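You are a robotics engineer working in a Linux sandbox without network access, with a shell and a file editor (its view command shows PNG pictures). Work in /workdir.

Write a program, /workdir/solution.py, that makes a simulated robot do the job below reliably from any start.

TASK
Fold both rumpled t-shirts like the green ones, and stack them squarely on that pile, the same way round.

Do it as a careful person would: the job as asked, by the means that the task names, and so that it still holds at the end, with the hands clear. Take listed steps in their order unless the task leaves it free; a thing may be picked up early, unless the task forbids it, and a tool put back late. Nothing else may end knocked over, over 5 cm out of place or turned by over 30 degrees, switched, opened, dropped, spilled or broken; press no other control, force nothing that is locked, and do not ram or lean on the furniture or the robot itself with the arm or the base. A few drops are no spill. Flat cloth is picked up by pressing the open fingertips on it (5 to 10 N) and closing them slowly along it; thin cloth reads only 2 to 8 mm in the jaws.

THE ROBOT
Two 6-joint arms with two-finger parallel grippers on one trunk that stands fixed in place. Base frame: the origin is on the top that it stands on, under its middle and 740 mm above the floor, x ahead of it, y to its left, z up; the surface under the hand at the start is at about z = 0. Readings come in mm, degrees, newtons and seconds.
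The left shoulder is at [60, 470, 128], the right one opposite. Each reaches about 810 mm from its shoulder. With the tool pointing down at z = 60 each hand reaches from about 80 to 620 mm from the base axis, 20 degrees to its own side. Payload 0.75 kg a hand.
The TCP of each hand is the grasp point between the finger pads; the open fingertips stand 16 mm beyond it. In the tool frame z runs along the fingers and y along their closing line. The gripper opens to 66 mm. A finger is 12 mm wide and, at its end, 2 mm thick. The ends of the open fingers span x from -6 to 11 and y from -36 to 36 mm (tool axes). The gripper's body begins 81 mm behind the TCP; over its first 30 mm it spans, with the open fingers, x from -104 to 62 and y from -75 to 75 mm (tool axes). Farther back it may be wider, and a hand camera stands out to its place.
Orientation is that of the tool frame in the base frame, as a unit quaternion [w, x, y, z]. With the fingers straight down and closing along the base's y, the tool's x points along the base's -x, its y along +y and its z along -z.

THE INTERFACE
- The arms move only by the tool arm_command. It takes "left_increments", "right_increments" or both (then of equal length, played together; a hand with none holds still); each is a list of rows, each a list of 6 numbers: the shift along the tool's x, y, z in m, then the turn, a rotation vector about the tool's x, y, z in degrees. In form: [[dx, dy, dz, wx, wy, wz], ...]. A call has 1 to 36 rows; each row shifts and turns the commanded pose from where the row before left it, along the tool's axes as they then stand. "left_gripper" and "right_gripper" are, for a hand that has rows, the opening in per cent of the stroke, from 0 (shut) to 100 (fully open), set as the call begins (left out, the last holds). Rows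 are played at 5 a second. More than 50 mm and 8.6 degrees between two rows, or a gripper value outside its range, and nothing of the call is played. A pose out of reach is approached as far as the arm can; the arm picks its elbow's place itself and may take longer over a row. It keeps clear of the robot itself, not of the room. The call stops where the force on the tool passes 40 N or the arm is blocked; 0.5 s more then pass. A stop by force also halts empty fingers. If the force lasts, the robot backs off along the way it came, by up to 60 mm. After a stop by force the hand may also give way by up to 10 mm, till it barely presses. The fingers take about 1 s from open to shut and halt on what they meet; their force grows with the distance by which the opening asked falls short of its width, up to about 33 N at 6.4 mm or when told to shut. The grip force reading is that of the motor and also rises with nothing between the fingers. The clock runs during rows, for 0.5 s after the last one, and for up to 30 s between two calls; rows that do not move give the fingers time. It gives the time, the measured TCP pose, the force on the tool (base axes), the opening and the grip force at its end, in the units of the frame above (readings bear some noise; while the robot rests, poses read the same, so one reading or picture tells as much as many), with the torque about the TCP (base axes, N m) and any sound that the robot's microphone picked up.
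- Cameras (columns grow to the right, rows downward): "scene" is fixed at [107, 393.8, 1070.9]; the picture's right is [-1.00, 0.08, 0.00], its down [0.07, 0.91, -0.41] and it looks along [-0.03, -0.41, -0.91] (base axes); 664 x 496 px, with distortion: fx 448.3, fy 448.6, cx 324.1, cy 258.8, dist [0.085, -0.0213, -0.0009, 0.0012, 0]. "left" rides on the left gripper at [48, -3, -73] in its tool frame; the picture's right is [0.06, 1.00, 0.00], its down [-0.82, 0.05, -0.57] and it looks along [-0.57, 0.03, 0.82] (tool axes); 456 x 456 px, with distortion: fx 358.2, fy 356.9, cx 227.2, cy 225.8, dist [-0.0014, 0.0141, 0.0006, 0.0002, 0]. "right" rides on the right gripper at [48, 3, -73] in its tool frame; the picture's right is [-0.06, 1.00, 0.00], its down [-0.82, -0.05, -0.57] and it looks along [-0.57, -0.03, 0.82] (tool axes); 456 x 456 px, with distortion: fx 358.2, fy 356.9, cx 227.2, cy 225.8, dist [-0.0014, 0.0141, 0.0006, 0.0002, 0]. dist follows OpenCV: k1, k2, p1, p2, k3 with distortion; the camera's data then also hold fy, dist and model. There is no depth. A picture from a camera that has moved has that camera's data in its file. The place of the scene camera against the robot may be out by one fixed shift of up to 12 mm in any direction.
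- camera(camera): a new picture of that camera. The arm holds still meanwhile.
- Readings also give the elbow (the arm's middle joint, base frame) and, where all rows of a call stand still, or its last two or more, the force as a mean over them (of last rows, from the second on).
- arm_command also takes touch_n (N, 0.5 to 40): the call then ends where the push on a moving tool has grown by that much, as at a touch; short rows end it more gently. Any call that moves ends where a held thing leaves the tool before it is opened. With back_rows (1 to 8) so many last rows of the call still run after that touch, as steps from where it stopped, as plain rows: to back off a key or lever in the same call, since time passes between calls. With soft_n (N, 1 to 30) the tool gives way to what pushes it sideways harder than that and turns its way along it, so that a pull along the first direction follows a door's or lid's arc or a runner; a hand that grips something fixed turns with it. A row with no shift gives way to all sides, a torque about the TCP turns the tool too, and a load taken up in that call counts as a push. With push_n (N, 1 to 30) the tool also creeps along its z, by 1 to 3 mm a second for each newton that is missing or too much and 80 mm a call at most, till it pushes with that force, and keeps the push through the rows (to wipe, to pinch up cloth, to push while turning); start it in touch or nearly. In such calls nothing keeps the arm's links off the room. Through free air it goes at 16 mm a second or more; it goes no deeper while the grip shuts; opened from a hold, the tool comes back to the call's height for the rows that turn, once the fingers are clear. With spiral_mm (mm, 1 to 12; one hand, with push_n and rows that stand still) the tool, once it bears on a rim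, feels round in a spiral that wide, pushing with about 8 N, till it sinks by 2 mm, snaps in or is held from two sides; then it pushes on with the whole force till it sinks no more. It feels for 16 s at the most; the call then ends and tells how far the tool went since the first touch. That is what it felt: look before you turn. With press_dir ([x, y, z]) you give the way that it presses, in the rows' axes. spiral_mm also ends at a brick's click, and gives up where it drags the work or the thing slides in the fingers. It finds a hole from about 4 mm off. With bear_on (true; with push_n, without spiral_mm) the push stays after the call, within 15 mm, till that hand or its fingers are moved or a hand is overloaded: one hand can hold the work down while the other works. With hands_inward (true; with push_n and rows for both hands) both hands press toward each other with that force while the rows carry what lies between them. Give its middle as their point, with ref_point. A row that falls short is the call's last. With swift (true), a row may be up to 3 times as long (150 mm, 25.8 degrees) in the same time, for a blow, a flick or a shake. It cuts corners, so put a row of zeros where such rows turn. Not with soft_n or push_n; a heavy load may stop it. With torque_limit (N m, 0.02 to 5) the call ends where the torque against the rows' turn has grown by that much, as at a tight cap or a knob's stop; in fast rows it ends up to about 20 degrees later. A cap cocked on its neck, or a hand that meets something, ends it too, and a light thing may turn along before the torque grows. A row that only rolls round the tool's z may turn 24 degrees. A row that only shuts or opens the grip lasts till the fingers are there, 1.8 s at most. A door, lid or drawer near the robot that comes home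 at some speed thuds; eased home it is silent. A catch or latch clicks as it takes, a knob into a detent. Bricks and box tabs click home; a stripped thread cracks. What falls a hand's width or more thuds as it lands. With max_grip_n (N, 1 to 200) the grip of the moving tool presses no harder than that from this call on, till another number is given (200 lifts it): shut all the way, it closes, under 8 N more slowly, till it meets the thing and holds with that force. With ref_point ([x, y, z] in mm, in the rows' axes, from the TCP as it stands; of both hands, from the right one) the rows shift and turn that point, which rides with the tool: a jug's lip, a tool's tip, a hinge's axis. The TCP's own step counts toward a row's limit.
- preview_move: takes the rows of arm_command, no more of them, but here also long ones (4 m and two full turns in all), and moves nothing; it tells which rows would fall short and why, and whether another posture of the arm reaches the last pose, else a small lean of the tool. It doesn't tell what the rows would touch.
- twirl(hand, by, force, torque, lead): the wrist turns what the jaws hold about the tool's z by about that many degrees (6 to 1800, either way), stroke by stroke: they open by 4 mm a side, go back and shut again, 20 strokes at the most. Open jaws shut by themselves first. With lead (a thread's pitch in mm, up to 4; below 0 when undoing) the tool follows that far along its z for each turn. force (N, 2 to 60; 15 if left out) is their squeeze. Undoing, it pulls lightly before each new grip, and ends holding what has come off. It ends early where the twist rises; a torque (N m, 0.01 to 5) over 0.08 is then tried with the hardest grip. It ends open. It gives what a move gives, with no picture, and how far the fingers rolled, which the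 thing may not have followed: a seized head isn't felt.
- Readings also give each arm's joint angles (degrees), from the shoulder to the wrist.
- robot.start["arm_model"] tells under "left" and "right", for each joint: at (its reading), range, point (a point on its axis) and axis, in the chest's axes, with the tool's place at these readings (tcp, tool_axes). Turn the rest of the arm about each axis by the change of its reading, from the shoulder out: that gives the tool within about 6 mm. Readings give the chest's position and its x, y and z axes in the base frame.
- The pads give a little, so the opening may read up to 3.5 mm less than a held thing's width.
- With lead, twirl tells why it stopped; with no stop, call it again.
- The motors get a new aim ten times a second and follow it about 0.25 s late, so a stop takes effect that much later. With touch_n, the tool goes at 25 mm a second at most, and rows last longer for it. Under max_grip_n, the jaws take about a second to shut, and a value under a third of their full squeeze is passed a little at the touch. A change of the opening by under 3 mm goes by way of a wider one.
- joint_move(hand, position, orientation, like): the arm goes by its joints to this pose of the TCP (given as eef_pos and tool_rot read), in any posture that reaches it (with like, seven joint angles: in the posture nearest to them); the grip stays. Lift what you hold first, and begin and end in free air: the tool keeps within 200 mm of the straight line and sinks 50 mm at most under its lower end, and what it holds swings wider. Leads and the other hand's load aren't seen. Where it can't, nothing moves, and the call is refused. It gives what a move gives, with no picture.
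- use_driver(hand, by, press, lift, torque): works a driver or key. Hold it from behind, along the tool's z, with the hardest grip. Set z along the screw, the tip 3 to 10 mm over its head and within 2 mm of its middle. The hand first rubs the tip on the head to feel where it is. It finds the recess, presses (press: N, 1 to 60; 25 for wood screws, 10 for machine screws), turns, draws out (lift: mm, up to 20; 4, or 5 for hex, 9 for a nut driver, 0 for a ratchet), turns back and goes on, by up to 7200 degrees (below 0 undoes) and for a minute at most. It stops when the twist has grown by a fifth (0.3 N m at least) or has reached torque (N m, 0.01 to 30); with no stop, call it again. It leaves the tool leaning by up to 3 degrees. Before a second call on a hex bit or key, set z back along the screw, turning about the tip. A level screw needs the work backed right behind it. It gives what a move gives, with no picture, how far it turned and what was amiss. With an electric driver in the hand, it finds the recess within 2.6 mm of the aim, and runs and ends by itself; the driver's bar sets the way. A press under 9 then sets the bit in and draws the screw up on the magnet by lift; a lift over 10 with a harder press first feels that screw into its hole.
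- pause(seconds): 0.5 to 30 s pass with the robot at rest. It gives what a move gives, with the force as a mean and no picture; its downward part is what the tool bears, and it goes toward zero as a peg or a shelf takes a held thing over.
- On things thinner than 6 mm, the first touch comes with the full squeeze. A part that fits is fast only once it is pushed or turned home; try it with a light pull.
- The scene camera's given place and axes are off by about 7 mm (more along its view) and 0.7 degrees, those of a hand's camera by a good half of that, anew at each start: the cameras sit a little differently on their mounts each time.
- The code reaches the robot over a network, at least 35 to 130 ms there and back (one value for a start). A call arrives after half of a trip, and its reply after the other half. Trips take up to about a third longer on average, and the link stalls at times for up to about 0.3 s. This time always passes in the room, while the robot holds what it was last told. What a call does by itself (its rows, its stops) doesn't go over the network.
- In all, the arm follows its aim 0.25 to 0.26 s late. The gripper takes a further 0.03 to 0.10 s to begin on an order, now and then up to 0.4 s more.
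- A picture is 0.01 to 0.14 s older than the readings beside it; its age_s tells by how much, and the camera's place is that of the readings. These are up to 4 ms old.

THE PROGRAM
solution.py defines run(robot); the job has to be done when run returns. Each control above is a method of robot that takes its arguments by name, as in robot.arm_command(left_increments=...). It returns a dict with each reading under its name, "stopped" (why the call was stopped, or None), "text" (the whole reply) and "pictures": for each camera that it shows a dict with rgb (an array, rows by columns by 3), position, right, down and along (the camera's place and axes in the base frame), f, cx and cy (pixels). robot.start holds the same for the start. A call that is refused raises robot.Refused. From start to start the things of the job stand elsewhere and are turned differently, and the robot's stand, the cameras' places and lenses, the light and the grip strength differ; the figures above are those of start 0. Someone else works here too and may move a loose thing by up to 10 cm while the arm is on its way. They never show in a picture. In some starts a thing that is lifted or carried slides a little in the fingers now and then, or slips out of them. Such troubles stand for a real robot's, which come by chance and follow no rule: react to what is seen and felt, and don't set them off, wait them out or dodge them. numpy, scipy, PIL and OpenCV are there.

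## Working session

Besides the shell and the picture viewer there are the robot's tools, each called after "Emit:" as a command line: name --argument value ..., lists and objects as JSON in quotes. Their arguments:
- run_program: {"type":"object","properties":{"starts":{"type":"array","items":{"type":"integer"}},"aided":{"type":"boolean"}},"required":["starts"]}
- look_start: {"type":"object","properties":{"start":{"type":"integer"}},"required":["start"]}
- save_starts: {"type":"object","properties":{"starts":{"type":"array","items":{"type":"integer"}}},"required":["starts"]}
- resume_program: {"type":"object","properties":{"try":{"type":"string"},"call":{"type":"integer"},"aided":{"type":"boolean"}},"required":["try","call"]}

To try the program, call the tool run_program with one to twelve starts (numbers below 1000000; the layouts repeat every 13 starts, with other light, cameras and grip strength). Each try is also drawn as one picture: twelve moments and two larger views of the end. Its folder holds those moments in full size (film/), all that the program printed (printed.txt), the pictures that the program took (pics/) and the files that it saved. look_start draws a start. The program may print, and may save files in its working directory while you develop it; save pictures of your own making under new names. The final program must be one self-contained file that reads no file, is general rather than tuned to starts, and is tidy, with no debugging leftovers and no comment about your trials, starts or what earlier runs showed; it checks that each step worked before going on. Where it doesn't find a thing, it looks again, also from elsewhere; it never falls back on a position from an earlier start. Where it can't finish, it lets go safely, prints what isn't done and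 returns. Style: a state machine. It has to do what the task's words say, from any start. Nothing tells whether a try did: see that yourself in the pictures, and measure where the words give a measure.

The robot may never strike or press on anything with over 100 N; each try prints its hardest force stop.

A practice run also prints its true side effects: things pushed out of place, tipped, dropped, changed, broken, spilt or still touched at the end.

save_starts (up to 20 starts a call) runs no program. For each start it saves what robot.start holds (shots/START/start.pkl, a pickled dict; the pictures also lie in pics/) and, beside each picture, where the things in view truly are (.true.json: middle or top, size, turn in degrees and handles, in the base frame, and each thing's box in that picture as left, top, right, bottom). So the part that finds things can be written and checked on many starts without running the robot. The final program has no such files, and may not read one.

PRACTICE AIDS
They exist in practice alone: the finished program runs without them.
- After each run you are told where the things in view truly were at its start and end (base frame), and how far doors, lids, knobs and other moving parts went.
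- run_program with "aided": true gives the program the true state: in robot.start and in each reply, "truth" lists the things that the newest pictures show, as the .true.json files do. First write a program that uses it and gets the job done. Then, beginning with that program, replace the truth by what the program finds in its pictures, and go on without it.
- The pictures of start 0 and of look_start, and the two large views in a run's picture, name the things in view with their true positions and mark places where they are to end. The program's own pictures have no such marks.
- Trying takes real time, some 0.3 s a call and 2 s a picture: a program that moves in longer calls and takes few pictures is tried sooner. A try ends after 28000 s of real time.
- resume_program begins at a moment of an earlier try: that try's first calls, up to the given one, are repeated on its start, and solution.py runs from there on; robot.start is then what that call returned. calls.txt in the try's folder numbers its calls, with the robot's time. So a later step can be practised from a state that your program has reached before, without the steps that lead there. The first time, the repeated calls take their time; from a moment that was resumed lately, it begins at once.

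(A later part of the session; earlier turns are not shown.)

View /workdir/pics/m1.png

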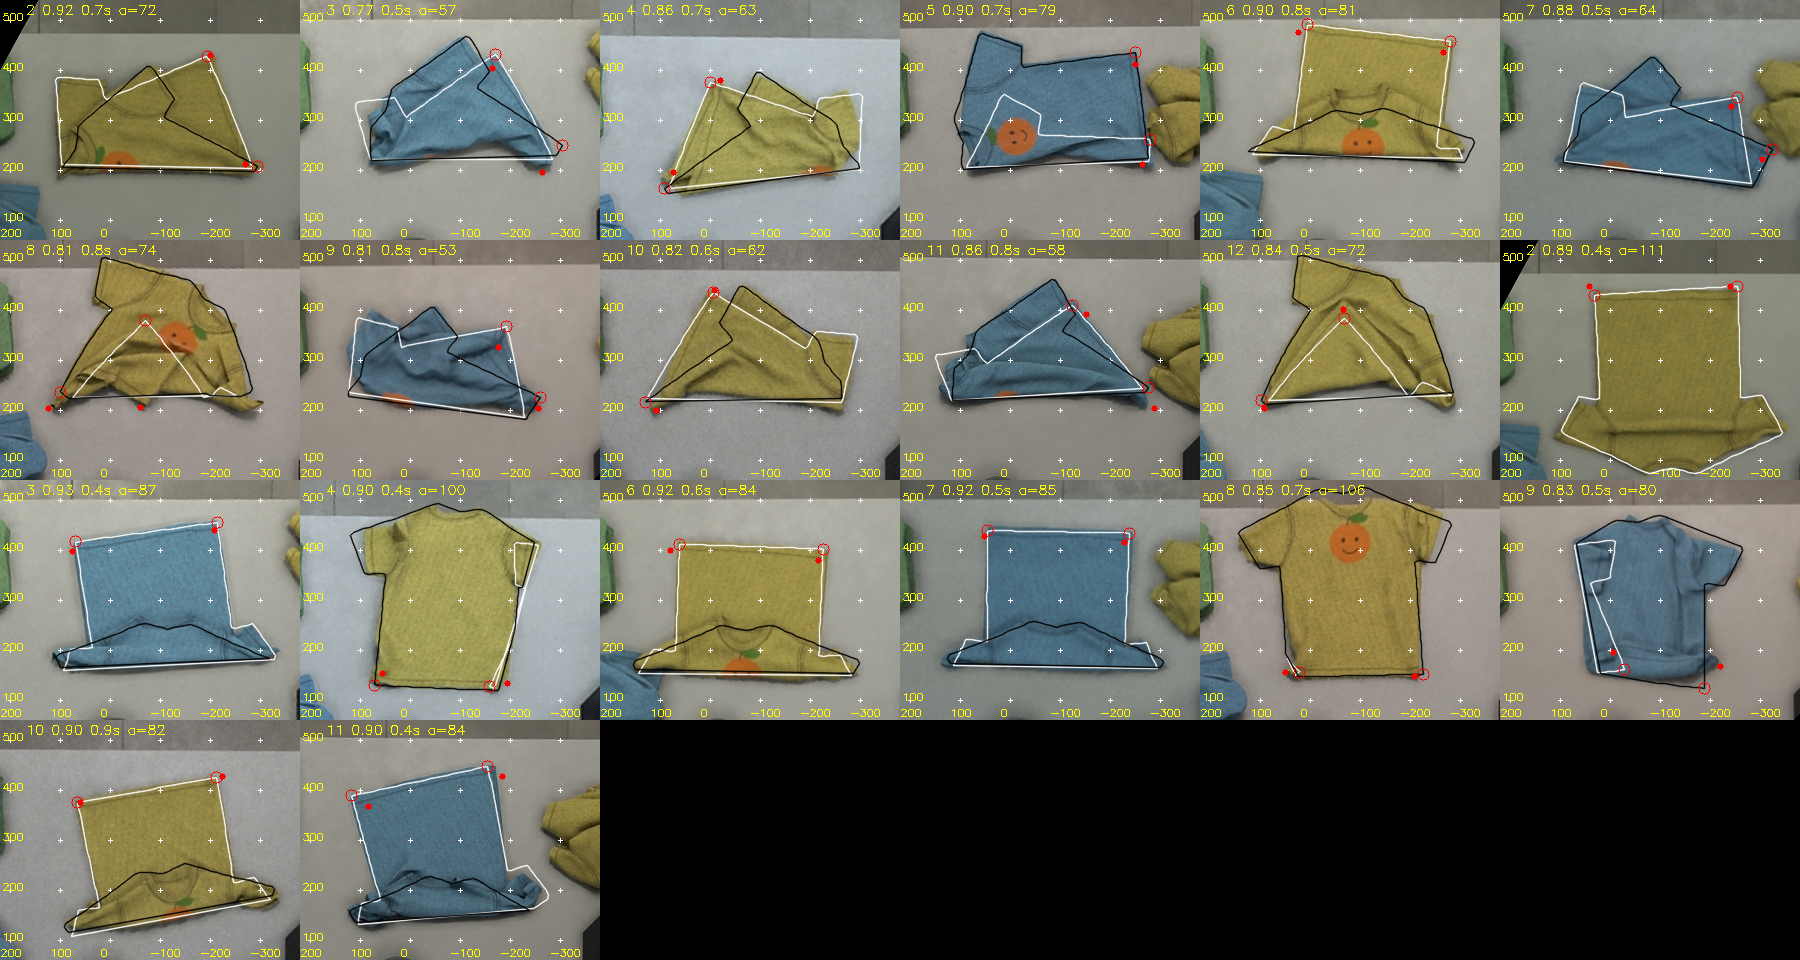

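```bash
cd /workdir && python3 - <<'EOF'
import pickle,numpy as np
s=pickle.load(open('shots/0/start.pkl','rb'))
print(s['arm_model']['left']['range'],s['arm_model']['right']['range'])
EOF
sed -n 1,200p runs/007_start4/log.txt | cut -c1-190 | sed -n '38,75p'; ls runs/007_start4/film | head -20
```

```text
[[-175.0, 175.0], [-104.0, 70.0], [0.0, 0.0], [2.0, 178.0], [-175.0, 175.0], [-105.0, 126.0], [-175.0, 175.0]] [[-175.0, 175.0], [-104.0, 70.0], [0.0, 0.0], [2.0, 178.0], [-175.0, 175.0], [-105.0, 126.0], [-175.0, 175.0]]
[  311]    #20 t=39.5 r n=2 p=[209.2, 59.5, 31.1] F=[0.8, 1.0, 3.0] o=44.0 ff=0.0  
[  330]    #21 t=40.9 r n=4 p=[209.6, 59.7, 26.8] F=[-0.2, 1.0, 5.6] o=43.8 ff=0.1 push_n=6 
[  396]    #22 t=46.5 r n=1 p=[209.8, 60.5, 23.8] F=[0.5, -1.1, 7.3] o=5.1 ff=5.0 push_n=6 right_gripper=0 
[  396] pinched right [207.9, 60.1, 7.8] 5.1
[  422]    #23 t=49.2 l n=11 p=[343.6, 47.1, 341.4] F=[-0.5, 1.8, -1.9] o=3.5 ff=33.2  
[  422]    #23 t=49.2 r n=11 p=[353.9, -261.2, 335.5] F=[1.2, -0.2, -1.7] o=3.0 ff=33.4  
[  422] D 311.4
[  436]    #24 t=51.4 l n=18 p=[342.4, 63.4, 336.7] F=[0.5, -2.0, 0.2] o=3.5 ff=32.9 touch_n=7 STOP stopped in row 8 (left hand): the force on the tool changed by as much as was asked; the c
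[  436]    #24 t=51.4 r n=18 p=[349.4, -282.2, 340.5] F=[-1.4, 1.4, -0.4] o=3.0 ff=32.6 touch_n=7 STOP stopped in row 8 (left hand): the force on the tool changed by as much as was asked; th
[  436] stretched True 340.38
[  438]    #25 pic scene
[  438] {'name': 'yellow t-shirt', 'centre': [363.0, -155.0, 264.0], 'corners': [[405.0, -332.0, 275.0], [355.0, 67.0, 317.0], [341.0, 77.0, 325.0], [338.0, -288.0, 321.0]], 'top_z': 339.0, 
[  473]    #26 t=55.8 l n=18 p=[204.6, 84.8, 30.4] F=[2.2, -6.8, -1.0] o=3.4 ff=33.5  
[  473]    #26 t=55.8 r n=18 p=[218.4, -254.2, 35.7] F=[2.4, 4.5, -1.1] o=3.0 ff=32.9  
[  483]    #27 t=57.2 l n=1 p=[204.3, 86.7, 30.2] F=[0.2, -2.2, -1.3] o=50.1 ff=0.1 left_gripper=76 right_gripper=76 
[  483]    #27 t=57.2 r n=1 p=[216.9, -257.0, 34.9] F=[1.4, 2.7, -0.8] o=49.8 ff=0.0 left_gripper=76 right_gripper=76 
[  490]    #28 t=60.6 l n=14 p=[383.3, 475.9, 247.1] F=[1.9, 0.1, -0.1] o=65.9 ff=0.1 left_gripper=100 right_gripper=100 
[  490]    #28 t=60.6 r n=14 p=[385.7, -470.0, 241.5] F=[-1.9, 0.2, -2.1] o=65.8 ff=0.1 left_gripper=100 right_gripper=100 
[  491]    #29 pic scene
[  492] {'name': 'yellow t-shirt', 'centre': [274.0, -143.0, 8.0], 'corners': [[376.0, -290.0, 9.0], [387.0, -19.0, 3.0], [162.0, 45.0, 2.0], [230.0, -295.0, 4.0]], 'top_z': 39.0, 'own_corne
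[  495]    #30 t=64.4 l n=14 p=[195.2, 70.4, 49.6] F=[0.8, 0.4, 0.8] o=44.0 ff=0.1 left_gripper=67 right_gripper=67 
[  495]    #30 t=64.4 r n=14 p=[369.1, -32.5, 47.2] F=[-0.3, 0.0, 1.3] o=43.7 ff=0.0 left_gripper=67 right_gripper=67 
[  496]    #31 pic left
[  497]    #32 pic right
[  499]    #33 t=65.7 l n=2 p=[202.0, 57.7, 26.1] F=[-0.5, 2.7, 0.9] o=44.0 ff=0.1  
[  499]    #33 t=65.7 r n=2 p=[368.2, -33.6, 29.2] F=[1.1, 0.2, 1.5] o=43.7 ff=0.0  
[  506]    #34 t=67.1 l n=4 p=[203.5, 54.2, 16.9] F=[-0.5, -0.3, 2.8] o=44.0 ff=0.0 push_n=6 
[  506]    #34 t=67.1 r n=4 p=[368.5, -32.8, 21.3] F=[-0.9, -0.6, 11.7] o=43.5 ff=0.1 push_n=6 
[  546]    #35 t=72.7 l n=1 p=[202.7, 52.5, 16.4] F=[-0.7, -0.1, 6.8] o=2.6 ff=33.0 push_n=6 left_gripper=0 right_gripper=0 
[  546]    #35 t=72.7 r n=1 p=[364.9, -30.4, 20.7] F=[-1.4, 1.8, 7.8] o=4.0 ff=3.6 push_n=6 left_gripper=0 right_gripper=0 
[  546] pinched left [202.0, 54.8, 0.5] 2.6
[  546] pinched right [363.7, -32.0, 4.7] 4.0
[  585]    #36 t=76.1 l n=13 p=[334.7, 1.3, 411.6] F=[3.7, -10.3, 3.8] o=2.6 ff=32.9  
[  585]    #36 t=76.1 r n=13 p=[349.4, -214.4, 425.9] F=[0.4, 4.5, -1.8] o=2.6 ff=32.9  
[  595]    #37 t=77.4 l n=12 p=[331.9, 3.0, 412.7] F=[0.0, -3.9, 1.6] o=2.6 ff=32.7 touch_n=7 STOP stopped in row 3 (right hand): the force on the tool changed by as much as was asked; the c
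[  595]    #37 t=77.4 r n=12 p=[344.9, -216.3, 428.7] F=[-3.2, -0.1, -4.5] o=2.6 ff=32.4 touch_n=7 STOP stopped in row 3 (right hand): the force on the tool changed by as much as was asked; 
[  595] stretched True 210.09
[  597]    #38 pic scene
00_0s.png
01_7s.png
02_13s.png
03_19s.png
04_34s.png
05_39s.png
06_46s.png
07_57s.png
08_66s.png
09_77s.png
10_84s.png
11_88s.png
```

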